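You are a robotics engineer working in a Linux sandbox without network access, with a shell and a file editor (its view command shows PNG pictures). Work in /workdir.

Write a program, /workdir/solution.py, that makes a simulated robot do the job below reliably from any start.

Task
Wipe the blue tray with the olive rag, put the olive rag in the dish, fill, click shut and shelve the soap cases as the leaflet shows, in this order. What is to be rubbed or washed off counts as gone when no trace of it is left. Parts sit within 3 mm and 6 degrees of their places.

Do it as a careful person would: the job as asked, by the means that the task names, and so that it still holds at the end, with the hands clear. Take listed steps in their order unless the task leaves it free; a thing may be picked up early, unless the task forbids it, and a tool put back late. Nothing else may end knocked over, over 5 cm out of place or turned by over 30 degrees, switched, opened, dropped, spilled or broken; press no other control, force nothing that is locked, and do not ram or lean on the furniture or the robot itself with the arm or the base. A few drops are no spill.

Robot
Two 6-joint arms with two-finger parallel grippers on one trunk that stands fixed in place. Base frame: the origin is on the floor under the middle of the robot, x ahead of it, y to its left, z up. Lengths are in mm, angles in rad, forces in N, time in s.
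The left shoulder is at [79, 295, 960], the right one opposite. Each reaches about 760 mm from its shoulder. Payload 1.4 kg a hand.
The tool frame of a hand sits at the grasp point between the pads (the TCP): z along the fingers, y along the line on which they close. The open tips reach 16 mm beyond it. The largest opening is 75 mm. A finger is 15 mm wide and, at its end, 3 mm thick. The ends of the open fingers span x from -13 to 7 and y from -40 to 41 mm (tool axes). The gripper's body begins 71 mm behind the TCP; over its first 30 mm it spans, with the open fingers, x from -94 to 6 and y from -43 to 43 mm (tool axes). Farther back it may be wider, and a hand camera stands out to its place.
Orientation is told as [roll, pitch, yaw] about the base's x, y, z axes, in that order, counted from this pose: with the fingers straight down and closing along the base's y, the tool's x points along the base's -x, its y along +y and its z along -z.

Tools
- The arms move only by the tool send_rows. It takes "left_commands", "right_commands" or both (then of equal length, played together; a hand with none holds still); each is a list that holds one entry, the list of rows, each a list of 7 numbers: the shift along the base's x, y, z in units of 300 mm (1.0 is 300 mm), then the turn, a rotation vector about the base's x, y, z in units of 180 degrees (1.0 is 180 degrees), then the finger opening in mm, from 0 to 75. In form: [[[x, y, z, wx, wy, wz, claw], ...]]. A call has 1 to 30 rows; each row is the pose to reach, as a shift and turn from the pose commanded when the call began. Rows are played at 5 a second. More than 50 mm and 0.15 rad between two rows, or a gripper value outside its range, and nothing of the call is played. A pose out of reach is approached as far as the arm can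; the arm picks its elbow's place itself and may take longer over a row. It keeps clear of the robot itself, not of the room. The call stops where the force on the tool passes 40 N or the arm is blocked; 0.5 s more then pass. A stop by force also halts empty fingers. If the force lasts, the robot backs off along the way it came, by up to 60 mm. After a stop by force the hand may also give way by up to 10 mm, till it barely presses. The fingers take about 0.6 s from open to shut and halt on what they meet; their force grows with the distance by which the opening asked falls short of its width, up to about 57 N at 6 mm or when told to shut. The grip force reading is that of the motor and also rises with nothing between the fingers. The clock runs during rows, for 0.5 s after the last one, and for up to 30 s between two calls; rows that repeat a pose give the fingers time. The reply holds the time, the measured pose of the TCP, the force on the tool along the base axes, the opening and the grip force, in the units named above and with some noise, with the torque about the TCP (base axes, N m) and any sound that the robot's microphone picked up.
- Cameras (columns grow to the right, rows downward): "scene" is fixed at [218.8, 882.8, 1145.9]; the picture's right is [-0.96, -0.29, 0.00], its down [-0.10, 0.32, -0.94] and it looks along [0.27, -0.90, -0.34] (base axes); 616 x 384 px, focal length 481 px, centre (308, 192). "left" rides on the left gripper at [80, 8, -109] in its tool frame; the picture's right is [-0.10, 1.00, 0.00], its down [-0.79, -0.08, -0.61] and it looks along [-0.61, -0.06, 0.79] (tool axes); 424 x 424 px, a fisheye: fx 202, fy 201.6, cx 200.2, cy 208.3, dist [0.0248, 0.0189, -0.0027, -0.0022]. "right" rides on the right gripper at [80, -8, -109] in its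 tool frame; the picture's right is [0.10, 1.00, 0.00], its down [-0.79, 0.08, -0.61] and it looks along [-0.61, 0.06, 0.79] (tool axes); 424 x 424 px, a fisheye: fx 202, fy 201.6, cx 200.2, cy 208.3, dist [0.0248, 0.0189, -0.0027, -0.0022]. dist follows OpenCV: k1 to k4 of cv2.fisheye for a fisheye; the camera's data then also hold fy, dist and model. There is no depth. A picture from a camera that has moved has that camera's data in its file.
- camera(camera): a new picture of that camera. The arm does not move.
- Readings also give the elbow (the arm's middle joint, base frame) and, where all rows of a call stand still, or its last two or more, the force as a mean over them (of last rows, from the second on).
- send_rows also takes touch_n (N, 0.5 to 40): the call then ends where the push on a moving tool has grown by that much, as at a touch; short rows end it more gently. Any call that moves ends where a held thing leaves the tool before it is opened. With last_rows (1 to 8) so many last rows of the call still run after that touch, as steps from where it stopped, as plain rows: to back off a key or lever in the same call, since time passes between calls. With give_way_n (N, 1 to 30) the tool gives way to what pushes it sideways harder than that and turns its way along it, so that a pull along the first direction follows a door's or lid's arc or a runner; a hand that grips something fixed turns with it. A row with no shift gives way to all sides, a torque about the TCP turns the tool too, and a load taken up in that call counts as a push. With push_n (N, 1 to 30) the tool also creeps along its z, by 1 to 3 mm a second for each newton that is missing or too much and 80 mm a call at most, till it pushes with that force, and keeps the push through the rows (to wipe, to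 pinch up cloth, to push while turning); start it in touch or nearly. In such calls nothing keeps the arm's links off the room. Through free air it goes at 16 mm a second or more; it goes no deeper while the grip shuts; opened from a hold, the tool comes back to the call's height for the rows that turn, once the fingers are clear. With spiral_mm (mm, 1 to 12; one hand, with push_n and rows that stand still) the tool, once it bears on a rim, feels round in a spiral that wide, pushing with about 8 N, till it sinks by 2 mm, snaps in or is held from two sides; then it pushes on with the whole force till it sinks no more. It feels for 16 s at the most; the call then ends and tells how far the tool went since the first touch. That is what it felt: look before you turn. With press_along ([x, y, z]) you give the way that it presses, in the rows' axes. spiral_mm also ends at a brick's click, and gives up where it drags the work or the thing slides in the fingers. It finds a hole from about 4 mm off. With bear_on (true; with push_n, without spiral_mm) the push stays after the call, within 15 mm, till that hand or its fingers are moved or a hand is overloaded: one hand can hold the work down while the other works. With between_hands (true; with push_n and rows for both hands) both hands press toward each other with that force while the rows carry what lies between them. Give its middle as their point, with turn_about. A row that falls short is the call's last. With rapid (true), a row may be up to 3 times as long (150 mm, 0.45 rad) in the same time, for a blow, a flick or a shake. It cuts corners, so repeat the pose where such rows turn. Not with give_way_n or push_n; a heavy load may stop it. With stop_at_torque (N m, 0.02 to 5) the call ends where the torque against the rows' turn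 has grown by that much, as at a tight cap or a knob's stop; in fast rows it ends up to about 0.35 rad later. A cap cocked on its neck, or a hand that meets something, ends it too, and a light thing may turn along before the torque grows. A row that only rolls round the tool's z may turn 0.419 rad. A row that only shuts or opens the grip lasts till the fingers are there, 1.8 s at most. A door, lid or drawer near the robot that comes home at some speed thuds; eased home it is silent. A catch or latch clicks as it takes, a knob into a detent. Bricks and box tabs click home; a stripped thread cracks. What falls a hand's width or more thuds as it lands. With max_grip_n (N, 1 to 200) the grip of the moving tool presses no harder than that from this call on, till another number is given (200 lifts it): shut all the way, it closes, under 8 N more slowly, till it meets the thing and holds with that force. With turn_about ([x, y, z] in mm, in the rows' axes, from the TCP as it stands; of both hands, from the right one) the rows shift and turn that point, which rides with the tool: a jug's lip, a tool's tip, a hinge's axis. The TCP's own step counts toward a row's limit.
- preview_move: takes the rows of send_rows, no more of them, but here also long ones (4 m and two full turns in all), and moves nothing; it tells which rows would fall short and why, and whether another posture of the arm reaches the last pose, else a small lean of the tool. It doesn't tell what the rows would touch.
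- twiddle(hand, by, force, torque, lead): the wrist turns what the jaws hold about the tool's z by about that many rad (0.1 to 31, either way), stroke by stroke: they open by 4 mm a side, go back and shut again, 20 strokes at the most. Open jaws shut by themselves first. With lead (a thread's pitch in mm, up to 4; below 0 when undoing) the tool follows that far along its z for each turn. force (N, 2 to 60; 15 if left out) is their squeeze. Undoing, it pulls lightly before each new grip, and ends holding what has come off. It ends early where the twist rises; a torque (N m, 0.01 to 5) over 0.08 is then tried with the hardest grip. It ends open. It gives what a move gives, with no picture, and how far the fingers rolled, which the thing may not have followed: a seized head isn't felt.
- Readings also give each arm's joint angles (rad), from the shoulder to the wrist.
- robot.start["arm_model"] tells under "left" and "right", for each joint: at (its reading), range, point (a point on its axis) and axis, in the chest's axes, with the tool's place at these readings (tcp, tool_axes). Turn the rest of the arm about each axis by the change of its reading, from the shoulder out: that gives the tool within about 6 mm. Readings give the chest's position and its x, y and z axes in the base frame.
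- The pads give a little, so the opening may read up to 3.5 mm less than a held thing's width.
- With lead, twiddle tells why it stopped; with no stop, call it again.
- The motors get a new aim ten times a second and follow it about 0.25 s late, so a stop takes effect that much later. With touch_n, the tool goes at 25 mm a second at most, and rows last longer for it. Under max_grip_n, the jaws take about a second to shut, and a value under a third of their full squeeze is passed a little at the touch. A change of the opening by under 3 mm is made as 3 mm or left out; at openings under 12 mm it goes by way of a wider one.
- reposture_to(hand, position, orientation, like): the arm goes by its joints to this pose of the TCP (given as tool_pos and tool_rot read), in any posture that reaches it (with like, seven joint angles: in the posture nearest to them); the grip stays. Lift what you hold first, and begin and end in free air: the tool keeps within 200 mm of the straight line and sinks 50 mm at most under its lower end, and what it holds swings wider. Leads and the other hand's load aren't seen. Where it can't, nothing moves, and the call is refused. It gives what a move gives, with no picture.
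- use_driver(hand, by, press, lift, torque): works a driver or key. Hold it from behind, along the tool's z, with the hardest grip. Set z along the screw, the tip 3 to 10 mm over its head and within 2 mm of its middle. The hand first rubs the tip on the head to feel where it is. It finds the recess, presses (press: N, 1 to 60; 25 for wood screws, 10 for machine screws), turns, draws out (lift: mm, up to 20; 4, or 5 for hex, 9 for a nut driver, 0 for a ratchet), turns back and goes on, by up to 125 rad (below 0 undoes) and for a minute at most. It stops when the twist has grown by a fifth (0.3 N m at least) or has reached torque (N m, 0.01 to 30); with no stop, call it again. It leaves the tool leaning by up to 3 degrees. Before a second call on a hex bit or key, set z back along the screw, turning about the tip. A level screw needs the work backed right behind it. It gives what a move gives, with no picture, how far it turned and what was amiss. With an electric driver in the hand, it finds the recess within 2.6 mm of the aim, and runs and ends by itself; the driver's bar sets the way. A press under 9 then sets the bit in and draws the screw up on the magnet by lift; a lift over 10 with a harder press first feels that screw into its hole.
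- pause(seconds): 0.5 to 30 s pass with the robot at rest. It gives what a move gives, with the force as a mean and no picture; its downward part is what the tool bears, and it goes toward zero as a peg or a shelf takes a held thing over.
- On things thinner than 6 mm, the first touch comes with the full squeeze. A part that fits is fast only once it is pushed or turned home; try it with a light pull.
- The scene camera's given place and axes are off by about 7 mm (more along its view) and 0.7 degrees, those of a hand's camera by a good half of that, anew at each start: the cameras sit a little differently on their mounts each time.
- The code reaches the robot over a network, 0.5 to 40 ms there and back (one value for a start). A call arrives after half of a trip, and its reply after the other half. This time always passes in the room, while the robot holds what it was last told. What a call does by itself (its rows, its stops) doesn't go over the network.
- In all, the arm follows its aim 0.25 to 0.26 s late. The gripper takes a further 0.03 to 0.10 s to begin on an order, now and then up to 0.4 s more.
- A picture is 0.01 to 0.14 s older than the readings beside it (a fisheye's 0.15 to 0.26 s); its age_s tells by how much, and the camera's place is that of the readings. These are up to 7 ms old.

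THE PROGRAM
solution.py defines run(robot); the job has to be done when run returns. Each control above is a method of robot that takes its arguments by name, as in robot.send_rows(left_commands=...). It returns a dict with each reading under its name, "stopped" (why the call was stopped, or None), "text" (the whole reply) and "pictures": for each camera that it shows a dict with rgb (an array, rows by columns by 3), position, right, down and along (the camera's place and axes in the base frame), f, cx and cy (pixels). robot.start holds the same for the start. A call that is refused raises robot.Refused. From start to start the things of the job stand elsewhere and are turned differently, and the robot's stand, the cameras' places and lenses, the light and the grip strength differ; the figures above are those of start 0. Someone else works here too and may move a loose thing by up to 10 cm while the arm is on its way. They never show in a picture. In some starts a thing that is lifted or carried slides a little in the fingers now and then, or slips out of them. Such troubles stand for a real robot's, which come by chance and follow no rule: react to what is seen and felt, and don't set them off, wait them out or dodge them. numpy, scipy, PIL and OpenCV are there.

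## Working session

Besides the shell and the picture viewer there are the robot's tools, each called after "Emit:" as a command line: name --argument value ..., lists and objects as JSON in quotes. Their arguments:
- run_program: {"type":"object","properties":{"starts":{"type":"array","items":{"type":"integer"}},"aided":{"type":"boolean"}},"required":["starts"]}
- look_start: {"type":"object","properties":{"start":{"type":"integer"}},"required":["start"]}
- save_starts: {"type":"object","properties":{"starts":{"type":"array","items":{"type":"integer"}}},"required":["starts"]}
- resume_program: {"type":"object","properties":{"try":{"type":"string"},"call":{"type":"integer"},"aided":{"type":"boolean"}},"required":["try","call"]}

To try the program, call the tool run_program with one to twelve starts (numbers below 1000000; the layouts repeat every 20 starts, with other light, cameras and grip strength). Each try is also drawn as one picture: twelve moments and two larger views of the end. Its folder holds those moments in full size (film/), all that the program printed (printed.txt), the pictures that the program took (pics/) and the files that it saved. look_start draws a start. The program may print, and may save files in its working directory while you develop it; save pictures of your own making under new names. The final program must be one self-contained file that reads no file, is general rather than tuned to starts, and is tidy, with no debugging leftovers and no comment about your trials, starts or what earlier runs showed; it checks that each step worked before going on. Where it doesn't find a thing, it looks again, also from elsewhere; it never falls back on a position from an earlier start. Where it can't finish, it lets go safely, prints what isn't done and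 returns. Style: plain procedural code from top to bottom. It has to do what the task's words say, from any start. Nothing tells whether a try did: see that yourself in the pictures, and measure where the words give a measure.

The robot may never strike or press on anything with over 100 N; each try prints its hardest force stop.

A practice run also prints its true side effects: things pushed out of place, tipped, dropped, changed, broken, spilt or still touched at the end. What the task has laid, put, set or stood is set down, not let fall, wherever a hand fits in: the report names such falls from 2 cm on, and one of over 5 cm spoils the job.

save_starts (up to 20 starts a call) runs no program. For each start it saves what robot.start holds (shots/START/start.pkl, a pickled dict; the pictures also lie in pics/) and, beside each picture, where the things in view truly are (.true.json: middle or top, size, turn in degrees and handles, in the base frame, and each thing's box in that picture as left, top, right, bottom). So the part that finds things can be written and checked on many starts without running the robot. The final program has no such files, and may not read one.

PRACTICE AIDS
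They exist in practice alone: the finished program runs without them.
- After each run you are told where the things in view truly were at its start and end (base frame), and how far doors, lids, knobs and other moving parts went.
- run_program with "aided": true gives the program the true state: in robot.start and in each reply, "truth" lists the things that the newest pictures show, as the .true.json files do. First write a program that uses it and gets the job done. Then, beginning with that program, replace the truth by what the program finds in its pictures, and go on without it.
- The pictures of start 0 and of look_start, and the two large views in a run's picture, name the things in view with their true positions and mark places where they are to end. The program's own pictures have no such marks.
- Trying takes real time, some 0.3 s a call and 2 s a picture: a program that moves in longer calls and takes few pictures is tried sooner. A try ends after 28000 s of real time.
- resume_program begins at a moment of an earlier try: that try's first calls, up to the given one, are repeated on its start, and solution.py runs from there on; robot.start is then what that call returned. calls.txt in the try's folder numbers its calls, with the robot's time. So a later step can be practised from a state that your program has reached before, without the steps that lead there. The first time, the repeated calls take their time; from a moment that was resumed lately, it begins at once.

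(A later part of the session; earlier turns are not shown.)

```bash
cd /workdir; cat src/c_see.py
```

```text
# ---------------------------------------------------------------- shapes

def ring(half_length, half_width, radius, z):
    arc = np.linspace(0, np.pi / 2, 7)
    corner = np.c_[half_length - radius * (1 - np.cos(arc)), half_width - radius * (1 - np.sin(arc)),
                   np.full(7, z)]
    return np.vstack([corner, corner[::-1] * [-1, 1, 1], corner * [-1, -1, 1], corner[::-1] * [1, -1, 1]])


def solid(half_length, half_width, radius, profile):
    """Corners of a rounded box; its profile lists (inset, height)."""
    return np.vstack([ring(half_length - inset, half_width - inset, max(radius - inset, 1), z)
                      for inset, z in profile])


def fillet(width, height, z):
    return [(width * (1 - np.cos(a)), z - height * (1 - np.sin(a))) for a in np.linspace(0, np.pi / 2, 5)]


def part(points, colour, noise=0.3):
    return SimpleNamespace(points=points, colour=colour, noise=noise)


SOAP_FOR = {"blue": "white", "pink": "yellow", "green": "purple"}
SHELF_TOP = 36.0
SHELF_PLACE = {"blue": 105.0, "pink": 0.0, "green": -105.0}
TRAY_FLOOR, TRAY_RIM, LID_SEAT = 2.6, 16.0, 10.0
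WIDTH = {"tray": 56, "soap": 38, "lid": 56, "case": 56}
TRAY = solid(44.0, 28.1, 17.2, fillet(6.2, -6, 0.2) + [(0, 9.2), (3.0, 15.2)])
CASE_FOOT = solid(44.25, 28.2, 17.2, fillet(4.8, -6, 0) + [(0, 8.0), (3.4, 15.4)])
SOAP = solid(32.05, 19.15, 13.4, fillet(3.5, -6.3, 0.8) + fillet(4.1, 6.0, 20.2))
LID = solid(43.95, 28.05, 17.0, [(0, 0)] + fillet(6.1, 6.7, 23.6))
EMBLEM = np.array([(18.35 * np.cos(a), 12.05 * np.sin(a), 23.6) for a in np.arange(32) * np.pi / 16])
DISH = solid(100, 85, 30, [(4, 0), (0, 28)])
SHELF_PLATE = solid(60, 170, 2, [(0, SHELF_TOP - 6), (0, SHELF_TOP)])
# Edges of the two open fingers as the left camera sees them (tool frame); the right is their mirror.
FINGERS = (np.array([[9.9, -59.8, -64.8], [10.8, -59.1, -56.3], [9.3, -43.5, -14.3], [8.2, -39.4, 13.5],
                     [6.4, -37.7, 15.9], [-3.9, -37.5, 15.3], [-18.6, -37.4, -2.2], [-43.5, -37.5, -39.4]]),
           np.array([[-37.8, 37.6, -34.2], [-16.7, 37.5, 0.4], [-3.6, 37.4, 15.1], [6.4, 37.7, 15.9],
                     [9.1, 39.2, 12.0], [9.6, 43.6, -15.0], [10.2, 52.8, -38.5], [10.9, 57.8, -52.7],
                     [9.5, 59.0, -66.3]]))
CONTRAST = {"blue": (-1, 0, 1), "pink": (1, -1, 0), "green": (-1, 1, 0),
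            "yellow": (0.5, 0.5, -1), "purple": (0.3, -1, 0.7)}
# Ranges of hue (degrees), saturation and value, where the table's grey has the value 100.
COLOURS = {"blue": (200, 240, 0.3, 1, 50, 400), "pink": (318, 358, 0.3, 1, 60, 400),
           "green": (120, 165, 0.36, 1, 40, 400), "yellow": (32, 58, 0.4, 1, 112, 400),
           "purple": (255, 300, 0.17, 1, 70, 400), "white": (0, 360, 0, 0.22, 148, 400),
           "olive": (35, 80, 0.24, 1, 25, 112)}
# Spreads of a thing's pose, in its own frame: what it may do between pictures, and after a mishap.
RESTING = np.array([0.25, 0.25, 0.01, 0.0002, 0.0002, 0.002])
HELD = np.array([0.4, 0.1, 0.4, 0.002, 0.008, 0.002])
NUDGED = np.array([5, 5, 0.01, 0.0002, 0.0002, 0.12])
SLIPPED = np.array([5, 0.7, 5, 0.03, 0.12, 0.03])
ANYWHERE = np.array([80, 80, 0, 0, 0, 0.2])
TUMBLED = np.array([6, 6, 6, 0.15, 0.15, 0.15])


def set_up_things():
    shapes = {"shelf": ("shelf", None, SHELF_PLATE, [
        part(ring(46.85, 32.55, 10.8, SHELF_TOP - 0.5) + [0, y, 0], colour)
        for colour, y in SHELF_PLACE.items()]),
        "dish": ("dish", "white", DISH, [part(DISH, "white", noise=1.5)])}
    for number, (colour, soap) in enumerate(SOAP_FOR.items()):
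        shapes[colour + " tray"] = ("tray", colour, TRAY, [part(TRAY, colour)])
        shapes[soap + " soap"] = ("soap", soap, SOAP, [part(SOAP, soap)])
        shapes[f"lid {number + 1}"] = ("lid", "yellow", LID, [part(EMBLEM, "yellow", noise=0.5), part(LID, "white")])
    for number, (name, (kind, colour, hull, parts)) in enumerate(shapes.items()):
        job.things[name] = SimpleNamespace(name=name, kind=kind, colour=colour, hull=hull, parts=parts,
                                           pose=None, hand=None, lost=True, fallen=False,
                                           rows=48 + 6 * number + np.arange(6))
    job.cov = np.eye(48 + 6 * len(shapes))


def becomes_case(tray):
    up = [0, 0, LID_SEAT]
    tray.kind, tray.hull = "case", np.vstack([CASE_FOOT, LID + up])
    tray.parts = [part(EMBLEM + up, "yellow", noise=0.5), part(LID + up, "white"), part(CASE_FOOT, tray.colour)]


def where(thing):
    return tool_now(thing.hand) @ thing.pose if thing.hand else thing.pose


def is_laid(thing):
    """Whether this is a soap that lies in a tray."""
    return thing.kind == "soap" and not thing.hand and thing.pose[2, 3] > TABLE + 1


def assume(thing, place, spread, hand=None):
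    """Start a thing's estimate afresh, on the table or (with hand) in that tool's frame."""
    thing.pose, thing.hand = place, hand
    job.cov[thing.rows] = job.cov[:, thing.rows] = 0
    loosen(thing, spread)


def loosen(thing, spread):
    job.cov[thing.rows, thing.rows] += np.square(spread)


def known_things(but=()):
    left_out = [thing.name for thing in but]
    return [thing for thing in job.things.values() if thing.pose is not None and thing.name not in left_out]


# ---------------------------------------------------------------- pictures

def project(view, points):
    """Pixels of points given in the frame of a fisheye camera."""
    radius = np.hypot(points[..., 0], points[..., 1]) + 1e-9
    angle = np.arctan2(radius, points[..., 2])
    scale = angle * np.polyval([*view.lens["dist"][::-1], 1], angle ** 2) / radius
    return (points[..., :2] * scale[..., None] * [view.lens["f"], view.lens["fy"]]
            + [view.lens["cx"], view.lens["cy"]])


def camera_now(view):
    arm = job.arms[view.hand]
    return correction(arm, view.angles)[0] @ view.read @ arm.mount


def take_view(hand, picture=None):
    """A picture in colours relative to the table's, with what the gripper leaves free of it."""
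    arm = job.arms[hand]
    if picture is None:
        come_to_rest(hand)
        picture = job.robot.camera(camera=hand)["pictures"][hand]
    read = pose(picture["position"])
    read[:3, :3] = Rotation.from_matrix(np.c_[picture["right"], picture["down"], picture["along"]]).as_matrix()
    view = SimpleNamespace(hand=hand, lens=picture, read=read, angles=arm.angles, gap=arm.gap,
                           in_tool=inverse(arm.read) @ read, rgb=np.float32(picture["rgb"]))
    rows, columns = np.indices(view.rgb.shape[:2])
    view.free = np.uint8((np.hypot(columns - picture["cx"], rows - picture["cy"]) < 218)
                         & ((rows < 275) | (np.abs(columns - picture["cx"]) > 140)))
    view.free[[0, -1]] = view.free[:, [0, -1]] = 0
    for finger in finger_edges(view):
        pixels = project(view, carry(inverse(view.in_tool @ arm.mount), finger))
        pixels = np.vstack([pixels, pixels[[-1, 0]] * [1, 0] + [0, 300]])
        cv2.fillPoly(view.free, [np.int32(np.round(pixels))], 0)
    if arm.gain is None:
        top, valid = from_above(view, TABLE, (360, 700, -500, 500), 8)
        arm.gain = np.float32(100 / np.median(top[valid], axis=0))
    view.rgb *= arm.gain
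    view.contrast = {colour: view.rgb @ np.float32(weights) for colour, weights in CONTRAST.items()}
    view.contrast["white"] = view.rgb
    view.rag = cv2.morphologyEx(np.uint8(has_colour(cv2.blur(view.rgb, (5, 5)), "olive")),
                                cv2.MORPH_OPEN, np.ones((7, 7))) > 0
    return view


def finger_edges(view):
    closed = (75 - view.gap) / 2
    return [(finger + [0, way * closed, 0]) * [1, SIDE[view.hand], 1] for finger, way in zip(FINGERS, (1, -1))]


def sample(image, pixels, method=cv2.INTER_LINEAR):
    pixels = np.float32(pixels)
    return cv2.remap(image, pixels[..., 0], pixels[..., 1], method, borderMode=cv2.BORDER_REPLICATE)


def from_above(view, z, box, size):
    """The picture laid on a level plane: rows run along x, columns along y, size mm each."""
    x, y = np.mgrid[box[0]:box[1]:size, box[2]:box[3]:size]
    return laid_on(view, np.stack([x, y, np.full(x.shape, z)], axis=-1))


def laid_on(view, points):
    """Colours at a grid of points, and which of them the camera sees well."""
    camera = camera_now(view)
    pixels = project(view, carry(inverse(camera), points))
    steep = camera[2, 3] - points[..., 2] > 0.3 * np.linalg.norm(points - camera[:3, 3], axis=-1)
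    return sample(view.rgb, pixels), (sample(view.free, pixels, cv2.INTER_NEAREST) > 0) & steep


def has_colour(rgb, colour):
    hsv = cv2.cvtColor(np.float32(rgb), cv2.COLOR_RGB2HSV)
    return np.all((hsv >= COLOURS[colour][::2]) & (hsv <= COLOURS[colour][1::2]), axis=-1)


def along_edges(view, starts, ends, spacing=2.5):
    """Evenly spread points on edges in the camera's frame, their pixels and the normals there."""
    lengths = np.linalg.norm(project(view, ends) - project(view, starts), axis=1) + 1e-9
    passed = np.r_[0, np.cumsum(lengths)]
    stops = np.arange(0.5, max(passed[-1] / spacing, 1)) * min(spacing, passed[-1])
    edge = np.searchsorted(passed, stops) - 1
    points = starts[edge] + (ends - starts)[edge] * ((stops - passed[edge]) / lengths[edge])[:, None]
    pixels = project(view, points)
    tangents = project(view, points + 0.01 * (ends - starts)[edge]) - pixels
    normals = tangents[:, ::-1] * [1, -1] / (np.linalg.norm(tangents, axis=1)[:, None] + 1e-12)
    return points, pixels, normals


def silhouette(view, corners):
    """Outline of a convex body whose corners are given in the camera's frame."""
    middle = corners.mean(axis=0) / np.linalg.norm(corners.mean(axis=0))
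    across = np.cross([0, 1, 0.01], middle)
    plane = corners @ np.c_[across, np.cross(middle, across)] / np.maximum(corners @ middle, 1)[:, None]
    hull = cv2.convexHull(np.float32(1000 * plane), returnPoints=False)[:, 0]
    return along_edges(view, corners[hull], corners[np.roll(hull, -1)])


def edge_response(image, pixels, normals, reach, line=False):
    """How strongly the image falls off, peaks (a line) or changes colour, at half-pixel steps along normals."""
    offsets = np.arange(-reach - 3, reach + 3.1, 0.5)
    spots = pixels[:, None] + normals[:, None] * offsets[:, None]
    aside = (normals[:, ::-1] * [1, -1])[:, None]
    values = sum(sample(image, spots + way * aside, cv2.INTER_CUBIC) for way in (-1, 0, 1)) / 3
    values = (values[:, :-2] + values[:, 1:-1] + values[:, 2:]) / 3
    if line:
        return values[:, 5:-5] - (values[:, :-10] + values[:, 10:]) / 2
    fall = values[:, 4:-6] - values[:, 6:-4]
    return fall if fall.ndim == 2 else np.sqrt(np.mean(fall ** 2, axis=2))


def nearest_edges(response, expected, width):
    """Offsets (pixels) and strengths of the response's peaks near the expected offsets."""
    offsets = (np.arange(response.shape[1]) - response.shape[1] // 2)[1:-1] / 2
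    left, middle, right = response[:, :-2], response[:, 1:-1], response[:, 2:]
    nearness = np.exp(-0.5 * ((offsets - np.reshape(expected, (-1, 1))) / width) ** 2)
    peaks = np.where((middle >= left) & (middle >= right), middle, 0)
    best = np.arange(len(response)), np.argmax(peaks * nearness, axis=1)
    bend = np.minimum(left[best] - 2 * middle[best] + right[best], -1e-6)
    return offsets[best[1]] + np.clip(0.25 * (left[best] - right[best]) / bend, -0.3, 0.3), peaks[best]


def best_shift(response, normals, reach):
    """Offsets along the normals for the shift of a whole outline that meets the most edges."""
    shifts = np.mgrid[-reach:reach + 0.1, -reach:reach + 0.1].reshape(2, -1).T
    shifts = shifts[np.linalg.norm(shifts, axis=1) <= reach]
    steps = np.int32(np.round(2 * shifts @ normals.T)) + response.shape[1] // 2
    broad = cv2.dilate(np.float32(np.sqrt(np.clip(response, 0, 40))), np.ones((1, 3)))
    scores = broad[np.arange(len(normals)), steps].sum(axis=1)
    return normals @ shifts[np.argmax(scores * (1 - 0.15 * np.sum(shifts ** 2, axis=1) / reach ** 2))]


def misfit(view, points, targets, normals):
    """Distances of points (camera frame) from their edges, and how a twist changes them."""
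    pixels = project(view, points)
    slopes = np.stack([np.sum((project(view, points + 0.01 * axis) - pixels) * normals, axis=1) / 0.01
                       for axis in np.eye(3)], axis=1)
    return np.sum((pixels - targets) * normals, axis=1), np.hstack([slopes, np.cross(points, slopes)])


def find_mount(views):
    """How a hand camera sits on its mount, from where it sees the fingers."""
    arm, twist = job.arms[views[0].hand], np.zeros(6)
    prior = np.diag(np.array([3.5] * 3 + [0.005] * 3) ** -2.0)
    for reach in (14, 10, 6, 3, 2, 2, 2):
        information, pull = prior.copy(), prior @ twist
        for view in views:
            edges = [carry(inverse(view.in_tool @ from_twist(twist)), finger) for finger in finger_edges(view)]
            points, pixels, normals = along_edges(view, np.vstack([edge[:-1] for edge in edges]),
                                                  np.vstack([edge[1:] for edge in edges]))
            normals *= SIDE[view.hand]
            darkness = -np.minimum(view.rgb.max(axis=2), 110 if reach > 2 else 255)
            response = edge_response(darkness, pixels, normals, reach + 1)
            expected = best_shift(response, normals, reach) if reach == 14 else 0
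            offsets, strengths = nearest_edges(response, expected, max(reach / 3, 1.5))
            slopes = -misfit(view, points, pixels, normals)[1]
            weights = (strengths > 5) / (1 + (offsets / (0.3 * reach)) ** 2) / (0.3 * reach) ** 2
            information += slopes.T @ (slopes * weights[:, None])
            pull -= slopes.T @ (weights * offsets)
        twist -= np.linalg.solve(information, pull)
    arm.mount = from_twist(twist)


# ---------------------------------------------------------------- filter

def relative_motion(view, things):
    """For each thing its pose in the camera's frame, and the twist there per error of the state."""
    to_camera = inverse(camera_now(view))
    tools, slopes = {}, {}
    for hand, arm in job.arms.items():
        fix, twists = correction(arm, arm.angles)
        tools[hand] = fix @ arm.read
        slopes[hand] = np.zeros((6, len(job.cov)))
        slopes[hand][:, arm.rows] = adjoint(to_camera) @ twists
    result = {}
    for thing in things:
        seen = to_camera @ (tools[thing.hand] @ thing.pose if thing.hand else thing.pose)
        motion = slopes[thing.hand] - slopes[view.hand] if thing.hand else -slopes[view.hand]
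        motion[:, thing.rows] = adjoint(seen)
        result[thing.name] = seen, motion
    return result


def is_plain(thing, points):
    """Which points of a thing can't be behind a tray's rim, or in the dish's own shadow."""
    heights = carry(where(thing), points)[:, 2] - TABLE
    if thing.kind == "soap" and thing.hand:
        return heights > TRAY_RIM + 1
    return heights > (20 if thing.kind == "dish" else 11 if is_laid(thing) else -np.inf)


def measure(view, things, search):
    """Edges near the expected outlines of these things, as far as nearer things leave them free."""
    placed = relative_motion(view, known_things())
    middles = {thing.name: carry(placed[thing.name][0], thing.hull.mean(axis=0)) for thing in known_things()}
    levels = {thing.name: round((where(thing)[2, 3] - TABLE) / 4) + 6 * (thing.kind == "shelf")
              for thing in known_things()}
    free, found = view.free.copy(), []
    for name in sorted(placed, key=lambda name: (-levels[name], np.linalg.norm(middles[name]))):
        thing, (seen, motion), distance = job.things[name], placed[name], np.linalg.norm(middles[name])
        if middles[name][2] < 0.2 * distance or not 175 * (thing.kind == "dish") < distance < 520:
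            continue
        squeeze = [1, min(1, (job.arms[thing.hand].gap + 0.7) / WIDTH[thing.kind]) if thing.hand else 1, 1]
        for piece in thing.parts if name in [each.name for each in things] else []:
            clear = cv2.erode(free if piece.colour == "yellow" else free & ~view.rag, np.ones((5, 5)))
            points, pixels, normals = silhouette(view, carry(seen, piece.points * squeeze))
            cv2.fillPoly(free, [np.int32(np.round(pixels))], 0)
            own = carry(inverse(seen), points)
            usable = (sample(clear, pixels[None], cv2.INTER_NEAREST)[0] > 0) & is_plain(thing, own)
            if thing.kind == "shelf":
                over_rail = abs(inverse(seen)[1, 3]) > 150
                usable &= -points @ seen[:3, 2] > (0.6 if over_rail else 0.3) * np.linalg.norm(points, axis=1)
            if usable.sum() < 8:
                continue
            points, pixels, normals, own = points[usable], pixels[usable], normals[usable], own[usable]
            reach, expected = 2, 0
            if search:
                slopes = misfit(view, points, pixels, normals)[1] @ motion
                reach = int(np.clip(3 * np.sqrt(np.sum(slopes @ job.cov * slopes, axis=1).mean()), 4, 18))
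            response = edge_response(view.contrast[piece.colour], pixels, normals, reach + 2, thing.kind == "shelf")
            if search:
                expected = best_shift(response, normals, reach)
            offsets, strengths = nearest_edges(response, expected, 2.0 if search else 1.5)
            shaded = (own[:, 2] < 7) & (not thing.hand)
            noise = np.hypot(0.33, piece.noise * view.lens["f"] / distance) * (1 + 0.7 * shaded)
            found.append(SimpleNamespace(thing=thing, own=own, targets=pixels + offsets[:, None] * normals,
                                         normals=normals, noise=noise,
                                         sharp=strengths > (5 if piece.colour == "white" else 3)))
        cv2.fillPoly(free, [np.int32(np.round(silhouette(view, carry(seen, thing.hull))[1]))], 0)
    return found


def snapshot():
    return ({hand: arm.error.copy() for hand, arm in job.arms.items()},
            {thing.name: thing.pose for thing in known_things()}, job.cov.copy())


def restore(saved, change=None):
    """Put the state back to a snapshot, plus a change."""
    change = np.zeros(len(job.cov)) if change is None else change
    for hand, error in saved[0].items():
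        job.arms[hand].error = error + change[job.arms[hand].rows]
    for name, place in saved[1].items():
        job.things[name].pose = place @ from_twist(change[job.things[name].rows])
    job.cov = saved[2].copy()


def fit(view, things):
    """Iterated Kalman update; gives for each thing in view the share of its outline that fits."""
    saved, change = snapshot(), np.zeros(len(job.cov))
    prior, shares = np.linalg.inv(job.cov), {}
    for slack in (6, 2, 1, 1):
        edges = measure(view, things, search=slack == 6)
        for _ in range(2):
            placed = relative_motion(view, things)
            information, pull, shares = prior.copy(), prior @ change, {}
            for edge in edges:
                seen, motion = placed[edge.thing.name]
                errors, slopes = misfit(view, carry(seen, edge.own), edge.targets, edge.normals)
                weights = edge.sharp / (1 + (errors / (1.5 * edge.noise * slack)) ** 2) ** (1 + (slack == 1))
                weights *= min(0.5, 25 / len(errors)) / (edge.noise ** 2 * slack)
                information += motion.T @ (slopes.T @ (slopes * weights[:, None])) @ motion
                pull += motion.T @ (slopes.T @ (weights * errors))
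                shares.setdefault(edge.thing.name, []).extend(edge.sharp & (np.abs(errors) < 2.2 * edge.noise))
            change -= np.linalg.solve(information, pull)
            restore(saved, change)
    covariance = np.linalg.inv(information)
    job.cov = (covariance + covariance.T) / 2
    return {name: np.mean(fits) for name, fits in shares.items() if len(fits) >= (80 if name == "shelf" else 16)}


# ---------------------------------------------------------------- finding things

SEARCH_BOX = (240, 900, -640, 640)
# For each kind: the height at which to seek its colour, and the least and most area (mm2).
BLOB = {"tray": (9, 2800, 8500), "soap": (13, 1500, 4800), "lid": (24, 300, 1150),
        "case": (34, 300, 1500), "dish": (16, 14000, 50000), "rag": (5, 2500, 45000)}
# Turns (degrees) and leans at which a fallen thing is sought.
LEANS = ([(turn, (0, 0, 0)) for turn in (0, 25, -25)]
         + [(0, lean) for lean in ((0.4, 0, 0), (-0.4, 0, 0), (0, 0.35, 0), (0, -0.35, 0))])


def blobs(view, colour, kind, floor=TABLE):
    """Patches of a colour on a floor, as (x, y, yaw of the long side, outline), largest first."""
    height, least, most = BLOB[kind]
    top, valid = from_above(view, floor + height, SEARCH_BOX, 2)
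    mask = cv2.morphologyEx(np.uint8(has_colour(top, colour) & valid), cv2.MORPH_CLOSE, np.ones((2, 2)))
    mask = cv2.morphologyEx(mask, cv2.MORPH_OPEN, np.ones((3, 3)))
    result = []
    for contour in sorted(cv2.findContours(mask, cv2.RETR_EXTERNAL, cv2.CHAIN_APPROX_NONE)[0],
                          key=cv2.contourArea, reverse=True):
        outline = np.float32(2 * contour[:, 0, ::-1] + SEARCH_BOX[::2] - 2)
        if least < cv2.contourArea(cv2.convexHull(outline)) < most:
            (x, y), (length, width), angle = cv2.minAreaRect(outline)
            result.append((x, y, half_turn((angle + 90 * (width > length)) * DEG), outline))
    return result


def shelf_guesses(view):
    """The pose at which the shelf's three outlines best match lines of their colours."""
    box = (420, 800, -340, 340)
    top, valid = from_above(view, TABLE + SHELF_TOP, box, 2)
    lines = {}
    for colour in SHELF_PLACE:
        contrast = top @ np.float32(CONTRAST[colour])
        peak = cv2.morphologyEx(cv2.blur(contrast, (2, 2)), cv2.MORPH_TOPHAT, np.ones((7, 7)))
        lines[colour] = cv2.dilate(np.float32(np.clip(peak, 0, 14) * valid), np.ones((2, 2)))
    best = (0, None)
    for yaw in np.arange(-30, 31, 2) * DEG:
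        score = 0
        for piece in job.things["shelf"].parts:
            kernel = np.zeros((121, 161), np.float32)
            outline = carry(flat(0, 0, yaw), piece.points)[:, 1::-1] / 2 + [80, 60]
            cv2.polylines(kernel, [np.int32(np.round(outline))], True, 1)
            score = score + cv2.filter2D(lines[piece.colour], -1, kernel / kernel.sum(),
                                         borderType=cv2.BORDER_CONSTANT)
        row, column = np.unravel_index(np.argmax(score), score.shape)
        if score[row, column] > best[0]:
            best = (score[row, column], (box[0] + 2 * row - 2, box[2] + 2 * column - 2, yaw))
    return [best[1]] if best[0] > 18 else []


def stands_out(view, thing):
    """Whether a thing's colour fills its outline and ends there."""
    if thing.kind in ("shelf", "dish") or thing.hand:
        return True
    piece = thing.parts[0]
    mask = np.zeros_like(view.free)
    outline = silhouette(view, carry(inverse(camera_now(view)) @ thing.pose, piece.points))[1]
    cv2.fillPoly(mask, [np.int32(np.round(outline))], 1)
    around = cv2.dilate(mask, np.ones((11, 11))) > cv2.dilate(mask, np.ones((5, 5)))
    coloured, free = has_colour(view.rgb, piece.colour), view.free > 0
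    return np.sum(coloured & free & mask) > 0.3 * mask.sum() and np.sum((coloured | ~free) & around) < 0.3 * around.sum()


def resting_height(thing, x, y):
    """The height of what a thing at this place would stand on."""
    for other in known_things(but=[thing]):
        own = np.abs(carry(inverse(where(other)), (x, y, TABLE)))
        if other.kind == "shelf" and own[0] < 60 and own[1] < 165:
            return TABLE + SHELF_TOP
        if other.kind == "tray" and thing.kind == "soap" and own[0] < 16 and own[1] < 12:
            return TABLE + TRAY_FLOOR
    return TABLE


def lies_well(thing):
    """Whether a thing lies level on the table, on the shelf or in a tray."""
    x, y, z = thing.pose[:3, 3]
    return tilt_of(thing.pose) < 5 * DEG and abs(z - resting_height(thing, x, y)) < 4.5


def spots_for(view, thing, floor):
    """Patches of a thing's colour that no other thing explains, the nearest to its last place first."""
    taken = [where(other)[:2, 3] for other in known_things(but=[thing])
             if not other.lost and other.kind != "shelf" and not is_laid(other)
             and thing.parts[0].colour in [piece.colour for piece in other.parts]]
    spots = [spot[:3] for spot in blobs(view, thing.parts[0].colour, thing.kind, floor)
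             if all(np.linalg.norm(place - spot[:2]) > 30 for place in taken)]
    last = (0, 0) if thing.pose is None else thing.pose[:2, 3]
    return sorted(spots, key=lambda spot: np.linalg.norm(np.subtract(last, spot[:2])))


def guesses_for(view, thing):
    """Poses and spreads from which to seek a thing's outline."""
    if thing.hand:
        return [(thing.pose @ pose(turn=(0, pitch, 0)), SLIPPED) for pitch in (0, 0.25, -0.25, 0.5, -0.5)]
    guesses = [] if thing.pose is None else [(thing.pose, NUDGED)]
    if thing.kind == "shelf":
        return guesses + [(flat(*spot), NUDGED) for spot in shelf_guesses(view)]
    for floor in [TABLE] + thing.fallen * [TABLE + SHELF_TOP]:
        for x, y, yaw in spots_for(view, thing, floor):
            z = resting_height(thing, x, y)
            guesses += [(flat(x, y, yaw + turn * DEG, z), NUDGED) for turn in (0, 20, -20) if abs(z - floor) < 5]
    for floor in thing.fallen * [TABLE + 8, TABLE + 24, TABLE + 42]:
        for x, y, yaw in spots_for(view, thing, floor)[:1]:
            guesses += [(flat(x, y, yaw + turn * DEG, floor) @ pose(turn=lean), TUMBLED)
                        for turn, lean in LEANS]
    return guesses


def find(view, thing, least):
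    """Seek a pose at which more than this share of a thing's outline fits; None if there is none."""
    saved, was, best = snapshot(), thing.pose, None
    for guess, spread in guesses_for(view, thing):
        assume(thing, guess, spread, thing.hand)
        share = fit(view, [thing]).get(thing.name, 0) - 0.08 * (spread is TUMBLED)
        if share > least and stands_out(view, thing):
            best, least = (thing.pose, spread if thing.hand else spread + ANYWHERE), share
        restore(saved)
        thing.pose = was
        if best and least > 0.85:
            break
    return best


def realign(view, sightings):
    """Put it down to the arm's readings that all these things are seen out of their places."""
    rows = job.arms[view.hand].rows
    job.cov[rows, rows] += (ARM_SPREAD / 2) ** 2
    errors, slopes = [], []
    for name, (seen, motion) in relative_motion(view, [job.things[name] for name in sightings]).items():
        target = project(view, sightings[name][0][:3, 3])
        error, slope = misfit(view, np.tile(seen[:3, 3], (2, 1)), target, np.eye(2))
        errors.extend(error)
        slopes.extend(slope @ motion)
    errors, slopes, weights = np.array(errors), np.array(slopes), np.full(len(errors), 0.1)
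    for _ in range(8):
        change = -np.linalg.solve(np.linalg.inv(job.cov) + slopes.T * weights @ slopes, slopes.T * weights @ errors)
        weights = 1 / (2 + (errors + slopes @ change) ** 2)
    restore(snapshot(), change)


def update(view, realigned=False):
    """Feed a picture to the filter, and seek in it the things that are not where expected."""
    for thing in known_things():
        loosen(thing, HELD if thing.hand else RESTING * (0.2 if thing.kind == "shelf" else 1))
    saved, trusted = snapshot(), [thing for thing in known_things() if not thing.lost]
    view.shares = shares = fit(view, trusted)
    doubtful = [thing for thing in job.things.values()
                if thing.lost or shares.get(thing.name, 1) < (0.8 if thing.hand else 0.75)]
    if not doubtful:
        return view
    restore(saved)
    fit(view, known_things(but=doubtful))
    fresh = {}
    for thing in sorted(doubtful, key=lambda each: each.kind == "soap"):
        found = find(view, thing, max(0.68, shares.get(thing.name, 0) + 0.12))
        thing.lost = not found and shares.get(thing.name, 0) < 0.4
        if found:
            fresh[thing.name] = found
            assume(thing, *found, thing.hand)
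    sightings = relative_motion(view, [thing for thing in trusted
                                       if thing.name in shares and not thing.lost and not thing.hand])
    restore(saved)
    if not realigned and len(fresh.keys() & sightings) >= max(3, len(sightings) / 3):
        realign(view, sightings)
        for thing in doubtful:
            thing.lost = thing.name not in shares
        return update(view, True)
    for name, found in fresh.items():
        assume(job.things[name], *found, job.things[name].hand)
    view.shares = fit(view, [thing for thing in known_things() if not thing.lost])
    return view


def look(hand):
    return update(take_view(hand))


def sees(view, *things):
    return all(view.shares.get(thing.name, 0) >= 0.55 for thing in things)
```

```bash
cd /workdir; cat src/d_plan.py src/e_handle.py
```

```text
# ---------------------------------------------------------------- planning

# How far above a thing's underside the fingertips take it, and with what force.
GRIPS = {"tray": (3.5, 10), "soap": (10.0, 12), "laid soap": (14.8, 8), "lid": (6.0, 9), "case": (4.0, 14)}
GRIP_CHOICES = [(tilt, along) for tilt in range(0, 51, 5) for along in (0, -7, -14)]
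BOTH_WAYS = np.array([np.eye(4), pose(turn=(0, 0, np.pi))])
FINGERTIPS = np.array([(6.4, 0, 15.9), (-3.9, 0, 15.3)])


def hand_points(hand, opening):
    """Points on the fingers, the gripper's body and the camera, and the room that each needs."""
    fingers = np.vstack([np.linspace(edge[:-1], edge[1:], 2, endpoint=False).reshape(-1, 3) for edge in FINGERS])
    fingers[:, 1] -= np.sign(fingers[:, 1]) * (75 - opening) / 2
    body = [(x, y, -71) for x in (-94, -44, 6) for y in (-43, 0, 43)]
    camera = [(x, 8 * SIDE[hand], -109) for x in (30, 55, 80)]
    return np.vstack([fingers, body, camera]), np.r_[[0] * len(fingers), [3] * len(body), 12, 12, 22]


def distance_to(thing, points):
    """Distances of points from the block that a thing takes up."""
    own, size = carry(inverse(thing.pose), points), thing.hull.max(axis=0)
    radius = 0 if thing.kind == "shelf" else 14
    aside = np.linalg.norm(np.maximum(np.abs(own[..., :2]) - size[:2] + radius, 0), axis=-1)
    rails = (thing.kind == "shelf") & ((np.abs(own[..., 1]) > 154) | (own[..., 0] > 52))
    return np.hypot(np.maximum(aside - radius, 0), np.maximum(own[..., 2] - size[2] - 17 * rails, 0))


def room_around(points, ignored):
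    standing = [thing for thing in known_things(but=ignored) if not thing.hand]
    return np.min([distance_to(thing, points) for thing in standing], axis=0)


def placed_points(places, points):
    return points @ np.swapaxes(places[..., :3, :3], -1, -2) + places[..., None, :3, 3]


def clearance(hand, tools, opening, ignored=(), load=np.zeros((0, 3))):
    """Least distance of the hand and its load, at each of these poses, from what is around."""
    points, room = hand_points(hand, opening)
    points, room = placed_points(tools, np.vstack([points, load])), np.r_[room, np.zeros(len(load))]
    over_table = np.where(room > 0, points[..., 2] - TABLE, np.inf)
    return (np.minimum(over_table, room_around(points, ignored)) - room).min(axis=-1)


def footprint(thing):
    half = thing.hull.max(axis=0) - 2
    return np.array([(x * half[0], y * half[1], 0) for x in np.linspace(-1, 1, 5) for y in (-1, 0, 1)])


def grip_poses(grip):
    """The tool's pose in a thing's frame for each choice of tilt and offset along the thing."""
    tools = np.array([tool_pose((0, 0, 0), 0, tilt * DEG) for tilt, _ in GRIP_CHOICES])
    tools[:, 2, 3] = GRIPS[grip][0] - placed_points(tools, FINGERTIPS)[..., 2].min(axis=1)
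    tools[:, 0, 3] = [along for _, along in GRIP_CHOICES] - 10 * tools[:, 0, 2]
    return tools


def grip_costs(grip, places, ignored):
    """Cost by place, hand, grip choice and way round; with ignored as None only reach counts."""
    tools = np.reshape(places, (-1, 1, 1, 4, 4)) @ BOTH_WAYS @ grip_poses(grip)[:, None]
    awkward = np.array([[abs(tilt - 10) / 2 - 0.7 * along] for tilt, along in GRIP_CHOICES])
    costs = []
    for hand in SIDE:
        spare = np.minimum(leeway(hand, tools), leeway(hand, raised(tools, 50)))
        cost = np.where(spare > 0, awkward + 60 * np.maximum(0.12 - spare, 0), np.inf)
        if ignored is not None:
            room = clearance(hand, tools[spare > 0], WIDTH[grip.split()[-1]] + 10, ignored)
            cost[spare > 0] += np.where(room > 1, 4 * np.maximum(8 - room, 0), np.inf)
        costs.append(cost)
    return np.stack(costs, axis=1)


def route_costs(grip, starts, goals, ignored):
    """Cost of the best single grip that takes a thing from each start to each goal."""
    return sum(grip_costs(grip, places, ignored).min(axis=-1) for places in (starts, goals)).min(axis=(1, 2))


def grip_of(thing):
    return "laid soap" if is_laid(thing) else thing.kind


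def level(thing):
    """A thing's pose as if it lay level, with its middle where it is."""
    middle = thing.hull[:, 2].max() / 2
    x, y, z = carry(where(thing), (0, 0, middle))
    return flat(x, y, yaw_of(where(thing)), z - middle)


def contents_and_base(thing):
    """The thing with whatever it lies in or holds, none of which is in the way of gripping it."""
    return [other for other in known_things() if other.kind != "shelf"
            and np.linalg.norm(where(other)[:2, 3] - where(thing)[:2, 3]) < 20]


def plan_move(thing, goal, ignored):
    """The hand, the grip and the hand's headings at both ends for taking a thing to a goal, or None."""
    places = np.array([level(thing), goal])
    costs = grip_costs(grip_of(thing), places, contents_and_base(thing) + ignored)
    total = costs.min(axis=-1).sum(axis=0)
    if not np.isfinite(total.min()):
        return None
    hand, choice = np.unravel_index(np.argmin(total), total.shape)
    headings = [yaw_of(place) for place in places @ BOTH_WAYS[costs[:, hand, choice].argmin(axis=-1)]]
    return SimpleNamespace(hand=list(SIDE)[hand], grip=grip_poses(grip_of(thing))[choice], cost=total.min(),
                           start=headings[0], end=headings[1], detours=0)


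def best_spot(thing, cost_from_there):
    """The free spot on the table that is best for a thing to be taken to, and its cost."""
    spots = np.array([flat(x, y, yaw * DEG) for x in range(385, 530, 16) for y in range(-420, 421, 14)
                      for yaw in range(-60, 61, 15)])
    ignored, outlines = contents_and_base(thing), placed_points(spots, footprint(thing))
    room = room_around(outlines, ignored).min(axis=-1)
    if job.rag is not None:
        room = np.minimum(room, np.linalg.norm(outlines[..., :2] - job.rag, axis=-1).min(axis=-1) - 85)
    spots, cramped = spots[room > 10], 1.5 * np.maximum(30 - room[room > 10], 0)
    for obstacles in (None, ignored):
        costs = cramped + route_costs(grip_of(thing), level(thing), spots, obstacles) + cost_from_there(spots, obstacles)
        order = np.argsort(costs)[:60]
        spots, cramped, costs = spots[order], cramped[order], costs[order]
    return spots[0], costs[0]


def plan_drag(thing):
    """The hand, the tool's pose on a thing's top and a free shift after which it can be gripped."""
    ignored, start = contents_and_base(thing), level(thing)
    shifts = np.array([pose((x, y, 0)) for x in range(-120, 91, 15) for y in range(-120, 121, 15)
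                       if np.hypot(x, y) > 20 and start[0, 3] + x > 380])
    sweeps = np.linspace(np.eye(4), shifts, 9, axis=1)
    room = room_around(placed_points(sweeps @ start, footprint(thing)), ignored).min(axis=-1)
    costs = (grip_costs(thing.kind, shifts @ start, ignored).min(axis=(1, 2, 3))
             + 0.1 * np.linalg.norm(shifts[:, :3, 3], axis=1) + np.maximum(20 - room, 0).sum(axis=1))
    top = carry(start, (0, 0, TRAY_FLOOR if thing.kind == "tray" else thing.hull[:, 2].max()))
    tools = np.array([tool_pose(top, heading * DEG, tilt * DEG) @ pose(-FINGERTIPS[0])
                      for tilt in range(10, 61, 5) for heading in range(-70, 71, 5)])
    for best in np.argsort(costs)[:min(np.isfinite(costs).sum(), 15)]:
        paths = sweeps[best] @ tools[:, None]
        for hand in free_hands(top[1]):
            merit = np.minimum(np.minimum(150 * leeway(hand, paths), clearance(hand, paths, 14, ignored)), 12).min(axis=1)
            if merit.max() > 1:
                return hand, paths[np.argmax(merit)]
    raise Trouble(f"no hand gets at the {thing.name}")


def reaching(hand, point, most_tilt=50):
    """The steepest tool pose, heading away from the shoulder, that brings the fingertips to a point."""
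    offset = np.subtract(point[:2], job.arms[hand].shoulder[:2, 3])
    for tilt in range(0, most_tilt + 1, 5):
        tool = tool_pose(point, np.arctan2(offset[1], offset[0]), tilt * DEG) @ pose((0, 0, -16))
        if min(leeway(hand, tool), leeway(hand, raised(tool, 80))) > 0.04:
            break
    return tool


# ---------------------------------------------------------------- getting about

LOOKOUTS = ((500, 290, 950, 20), (500, 130, 930, 25), (440, 60, 870, 15), (400, 300, 900, 5),
            (620, 250, 920, 35), (480, 460, 920, 15), (560, 60, 900, 40))


def held_by(hand):
    return next((thing for thing in known_things() if thing.hand == hand), None)


def travel(hand, goal, opening=None, lowest=45):
    """Go to a tool pose, just high enough to pass over whatever stands in the way."""
    other = "left" if hand == "right" else "right"
    if SIDE[other] * tool_now(other)[1, 3] < 330 or tool_now(other)[0, 3] > 350:
        go_over(other, tool_pose((300, 400 * SIDE[other], 950), 0), None, 130)
    return go_over(hand, goal, opening, lowest)


def within_reach(hand, tool):
    """The tool pose, drawn toward the shoulder as far as the arm needs to reach it."""
    arm = job.arms[hand]
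    back = (arm.shoulder[:3, 3] - tool[:3, 3]) * [1, 1, 0]
    for _ in range(20):
        if solve_angles(arm, tool)[2] > 0.45:
            break
        tool = pose(5 * back / np.linalg.norm(back)) @ tool
    return tool


def load_of(hand):
    """Points on the underside of what a hand holds, in its tool frame."""
    thing = held_by(hand)
    return carry(thing.pose, footprint(thing)) if thing else np.zeros((0, 3))


def clear_above(hand, tool):
    """The tool pose, raised till the hand and its load keep clear of what is around."""
    while clearance(hand, tool, job.arms[hand].gap, (), load_of(hand)) < 14:
        tool = raised(tool, 4)
    return tool


def go_over(hand, goal, opening, lowest):
    start, load = tool_now(hand), load_of(hand)
    for height in np.arange(TABLE + lowest, TABLE + 220, 8):
        ends = [within_reach(hand, raised(end, height - end[2, 3])) if height > end[2, 3] else end
                for end in (start, goal)]
        path = np.array([between(*ends, share) for share in np.linspace(0, 1, 25)])
        if clearance(hand, path, job.arms[hand].gap, (), load).min() > 14:
            break
    step = 24 if len(load) else 35
    if height > start[2, 3] + 4 and not move(hand, ends[0], step=step):
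        return False
    if height > goal[2, 3] + 4 and not move(hand, ends[1], opening, step):
        return False
    return move(hand, goal, opening, step)


def lookout(hand, x, y, z, tilt):
    shoulder = job.arms[hand].shoulder
    y *= SIDE[hand]
    return tool_pose((x, y, z), 0.6 * np.arctan2(y - shoulder[1, 3], x - shoulder[0, 3]), tilt * DEG)


def survey():
    """Look the table over with both hand cameras, which also measures the arms' errors."""
    for hand in SIDE:
        views = [take_view(hand, job.robot.start["pictures"][hand])] if hand == "left" else []
        move("right", tool_pose((300, -400, 950), 0), 75)
        for place in LOOKOUTS[:4]:
            move(hand, lookout(hand, *place), 75)
            views.append(take_view(hand))
            find_mount(views[-3:])
            update(views[-1])
        move(hand, tool_pose((300, 400 * SIDE[hand], 950), 0))
    for thing in job.things.values():
        if thing.lost:
            locate(thing)


def free_hands(y):
    """The hands that hold nothing, the one nearer to this y first."""
    return sorted((hand for hand in SIDE if job.arms[hand].opening > 0), key=lambda hand: -SIDE[hand] * y)


def view_from_above(hand, point):
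    """A tool pose from which the hand's camera has a near, steep view of a point."""
    offset = np.subtract(point[:2], job.arms[hand].shoulder[:2, 3])
    ahead = offset / np.linalg.norm(offset)
    distance = min(np.linalg.norm(offset) + 25, 610)
    return reaching(hand, (*(point[:2] - offset + distance * ahead), point[2] + 75), 40)


def search_views(last):
    """Pictures from over a thing's last known place, then from all round the table."""
    hands = free_hands(0 if last is None else last[1])
    if last is not None:
        for hand in hands:
            if np.linalg.norm(last[:2] - job.arms[hand].shoulder[:2, 3]) < 760:
                travel(hand, view_from_above(hand, last), 75)
                yield look(hand)
    for hand in hands:
        for place in LOOKOUTS:
            travel(hand, lookout(hand, *place), 75)
            yield look(hand)
    for hand in SIDE.keys() - hands:
        for place in LOOKOUTS[:2]:
            travel(hand, lookout(hand, *place), lowest=125)
            yield look(hand)


def locate(thing):
    """Get a fresh sight of a thing, wherever it is."""
    for view in search_views(None if thing.pose is None else thing.pose[:3, 3]):
        if sees(view, thing):
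            return view
    raise Trouble(f"the {thing.name} can't be found")


# ---------------------------------------------------------------- picking and placing

def grip_tool(thing, plan):
    return turned_toward(level(thing), plan.start) @ plan.grip


def pick(thing, plan):
    """Close in on a thing by sight, grip it and lift it; tells whether it is then in the hand."""
    hand, planned, width = plan.hand, grip_tool(thing, plan), WIDTH[thing.kind]
    ignored, force = contents_and_base(thing), GRIPS[grip_of(thing)][1]
    opening = min(width + 10 + 2 * np.clip(clearance(hand, planned, width + 10, ignored) - 4, 0, 5), 75)
    travel(hand, raised(planned, 55), opening)
    for height in (24, 0, None):
        view, tool = look(hand), grip_tool(thing, plan)
        if (not sees(view, thing) or np.linalg.norm(difference(tool, planned) * TURN_ARM) > 25
                or clearance(hand, tool, opening, ignored) < 0):
            thing.lost = not sees(view, thing)
            move(hand, raised(tool_now(hand), 30))
            return False
        if height is not None:
            move(hand, raised(tool, height), step=12)
    settle(hand, tool, 1.2)
    set_fingers(hand, 0, max_grip_n=force)
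    held = inverse(tool_now(hand)) @ turned_toward(thing.pose, plan.start)
    held = pose(held[:3, 3] * [1, 0, 1], (0, np.arctan2(held[0, 2], held[2, 2]), 0))
    assume(thing, held, [0.7, 0.5, 0.7, 0.015, 0.015, 0.015], hand)
    for other in ignored:
        if other is not thing and thing.kind == "tray":
            other.lost = True
    if in_fingers(thing):
        move(hand, raised(tool_now(hand), 24), step=12)
    return still_held(thing)


def in_fingers(thing):
    return -7 < job.arms[thing.hand].gap - WIDTH[thing.kind] < 3.5


def still_held(thing):
    """Check by feel and sight; a thing that is no longer held is to be sought below the hand."""
    hand = thing.hand
    if in_fingers(thing):
        look(hand)
        return True
    if job.arms[hand].gap > 10:
        move(hand, raised(tool_now(hand), TABLE + 3 - where(thing)[2, 3]), step=8)
    x, y = where(thing)[:2, 3]
    assume(thing, flat(x, y, yaw_of(where(thing)), resting_height(thing, x, y)), NUDGED)
    thing.lost = True
    set_fingers(hand, 75)
    move(hand, raised(tool_now(hand), 40))
    return False


def place_tool(thing, plan, goal):
    """The tool pose that brings a held thing to a goal, level if the arm allows it."""
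    goal = turned_toward(goal, plan.end)
    tool = goal @ inverse(thing.pose)
    if leeway(plan.hand, tool) < -0.07 or clearance(plan.hand, tool, 56, known_things()[1:]) < 0:
        tool = goal @ plan.grip
        tool[:3, 3] += goal[:3, 3] - (tool @ thing.pose)[:3, 3]
    return tool


def bring(thing, plan, goal, base, hover):
    """Carry a held thing till it hovers over its goal, lined up by sight; tells whether it does."""
    hand, planned = plan.hand, goal()
    stations = [(0, hover + 34), (0, hover + 10), (0, hover)]
    if thing.kind == "lid" and base:
        side = np.sign((inverse(place_tool(thing, plan, planned)) @ tool_now(hand))[1, 3] + 1e-6)
        stations[0] = (70 * side, hover + 24)
    for number, (aside, height) in enumerate(stations):
        tool = within_reach(hand, raised(place_tool(thing, plan, goal()), height) @ pose((0, aside, 0)))
        if number == 0:
            travel(hand, clear_above(hand, tool))
        else:
            move(hand, tool, step=12)
        if not still_held(thing):
            return False
        if base and base.lost or np.linalg.norm(goal()[:3, 3] - planned[:3, 3]) > 15:
            return follow(thing, plan, goal, base, hover)
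    for _ in range(3 if base else 0):
        settle(hand, raised(place_tool(thing, plan, goal()), hover), 0.65, 2)
        if not still_held(thing):
            return False
        if misplaced(where(thing), goal()) < 1:
            break
    return True


def follow(thing, plan, goal, base, hover):
    """The goal has moved: go after it with the same grip if that serves, else put the thing down."""
    hand, above = plan.hand, raised(place_tool(thing, plan, goal()), 70)
    for aside in (90, -90):
        if base.lost:
            travel(hand, clear_above(hand, within_reach(hand, above @ pose((0, aside, 0)))))
            if not still_held(thing):
                return False
    tools = goal() @ BOTH_WAYS @ plan.grip
    ignored = contents_and_base(base) if base.kind == "tray" else []
    spare = np.minimum(100 * leeway(hand, tools), clearance(hand, tools, WIDTH[thing.kind] + 10, ignored) - 1)
    if not base.lost and spare.max() > 0 and plan.detours < 3:
        plan.end, plan.detours = heading_of(tools[np.argmax(spare)]), plan.detours + 1
        return bring(thing, plan, goal, base, hover)
    put_aside(thing)
    return False


def put_aside(thing):
    """Set a held thing down on a free spot near the hand."""
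    hand, grip = thing.hand, inverse(thing.pose)
    spots = np.array([flat(x, y, yaw_of(where(thing))) for x in range(385, 620, 16) for y in range(-450, 451, 15)])
    room = np.minimum(room_around(placed_points(spots, footprint(thing)), ()).min(axis=-1),
                      clearance(hand, spots @ grip, 66))
    costs = (np.linalg.norm(spots[:, :2, 3] - where(thing)[:2, 3], axis=1) + 30 * np.maximum(20 - room, 0)
             + 2000 * (leeway(hand, spots @ grip) < 0))
    spot = spots[np.argmin(costs)]
    travel(hand, raised(spot @ grip, 20))
    if still_held(thing):
        move(hand, raised(spot @ inverse(thing.pose), -1), step=8)
        let_go(thing, spot)


def misplaced(place, goal):
    """How far off a goal a thing is, in mm; two degrees count as one mm."""
    return max(np.linalg.norm(place[:2, 3] - goal[:2, 3]), abs(half_turn(yaw_of(place) - yaw_of(goal))) / DEG / 2)


def let_go(thing, goal):
    """Open the fingers, a crack at first, and draw the hand back for a look at the thing."""
    hand, arm, place = thing.hand, job.arms[thing.hand], where(thing)
    for _ in range(3):
        set_fingers(hand, arm.gap + 3.2)
        play(hand, [arm.command] * 2, WIDTH[thing.kind] + 12)
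        if arm.gap > arm.opening - 5:
            break
        set_fingers(hand, 0)
        move(hand, raised(tool_now(hand), 4))
    assume(thing, flat(*place[:2, 3], yaw_of(place), goal[2, 3]), NUDGED / 3)
    move(hand, raised(tool_now(hand), 50), step=12)
    look(hand)


def set_down(thing, plan, goal, base):
    """Stand a held thing at its goal. A soap is let go with the fingertips at its tray's rim."""
    hover = 5.0
    if base and base.kind == "tray":
        hover = max(TRAY_RIM + 3.5 - TRAY_FLOOR - carry(inverse(thing.pose), FINGERTIPS)[:, 2].min(), 1.5)
    if not bring(thing, plan, goal, base, hover):
        return
    if not (base and base.kind == "tray"):
        move(plan.hand, raised(place_tool(thing, plan, goal()), -1), step=4)
    let_go(thing, goal())


def drag(thing):
    """Draw a thing that no grip can take out into the open, with the fingertips on its top."""
    (hand, path), planned = plan_drag(thing), thing.pose
    arm = job.arms[hand]
    travel(hand, raised(path[0], 40), 75)
    if not sees(look(hand), thing) or misplaced(thing.pose, planned) > 12:
        return
    path = pose(thing.pose[:3, 3] - planned[:3, 3]) @ path
    move(hand, raised(path[0], 5), 14, step=8)
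    commands = [pushing(arm, as_read(arm, tool), FINGERTIPS[0], 4) for tool in path]
    play(hand, [between(arm.command, commands[0], share) for share in (0.3, 0.6, 1)] + commands + commands[-1:])
    shift = (tool_now(hand) - path[0])[:3, 3] * [1, 1, 0]
    assume(thing, pose(shift) @ thing.pose, NUDGED)
    play(hand, [between(arm.command, raised(arm.read, 8), share) for share in (0.25, 0.5, 0.75, 1)])
    move(hand, raised(tool_now(hand), 45), 75, step=12)
    look(hand)


def carry_to(thing, goal, base=None, put=set_down):
    """One try at taking a thing to a goal, or to a spot from which a single grip gets it there."""
    for each in (thing, base):
        if each and each.lost:
            locate(each)
    ignored = contents_and_base(base) if base and base.kind != "shelf" else []
    plan = plan_move(thing, goal(), ignored)
    if plan is None:
        spot, cost = best_spot(thing, lambda spots, obstacles: route_costs(
            thing.kind, spots, goal(), obstacles and obstacles + ignored))
        if not np.isfinite(cost):
            return drag(thing)
        plan, goal, base, put = plan_move(thing, spot, []), lambda: spot, None, set_down
    if pick(thing, plan):
        put(thing, plan, goal, base)
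```

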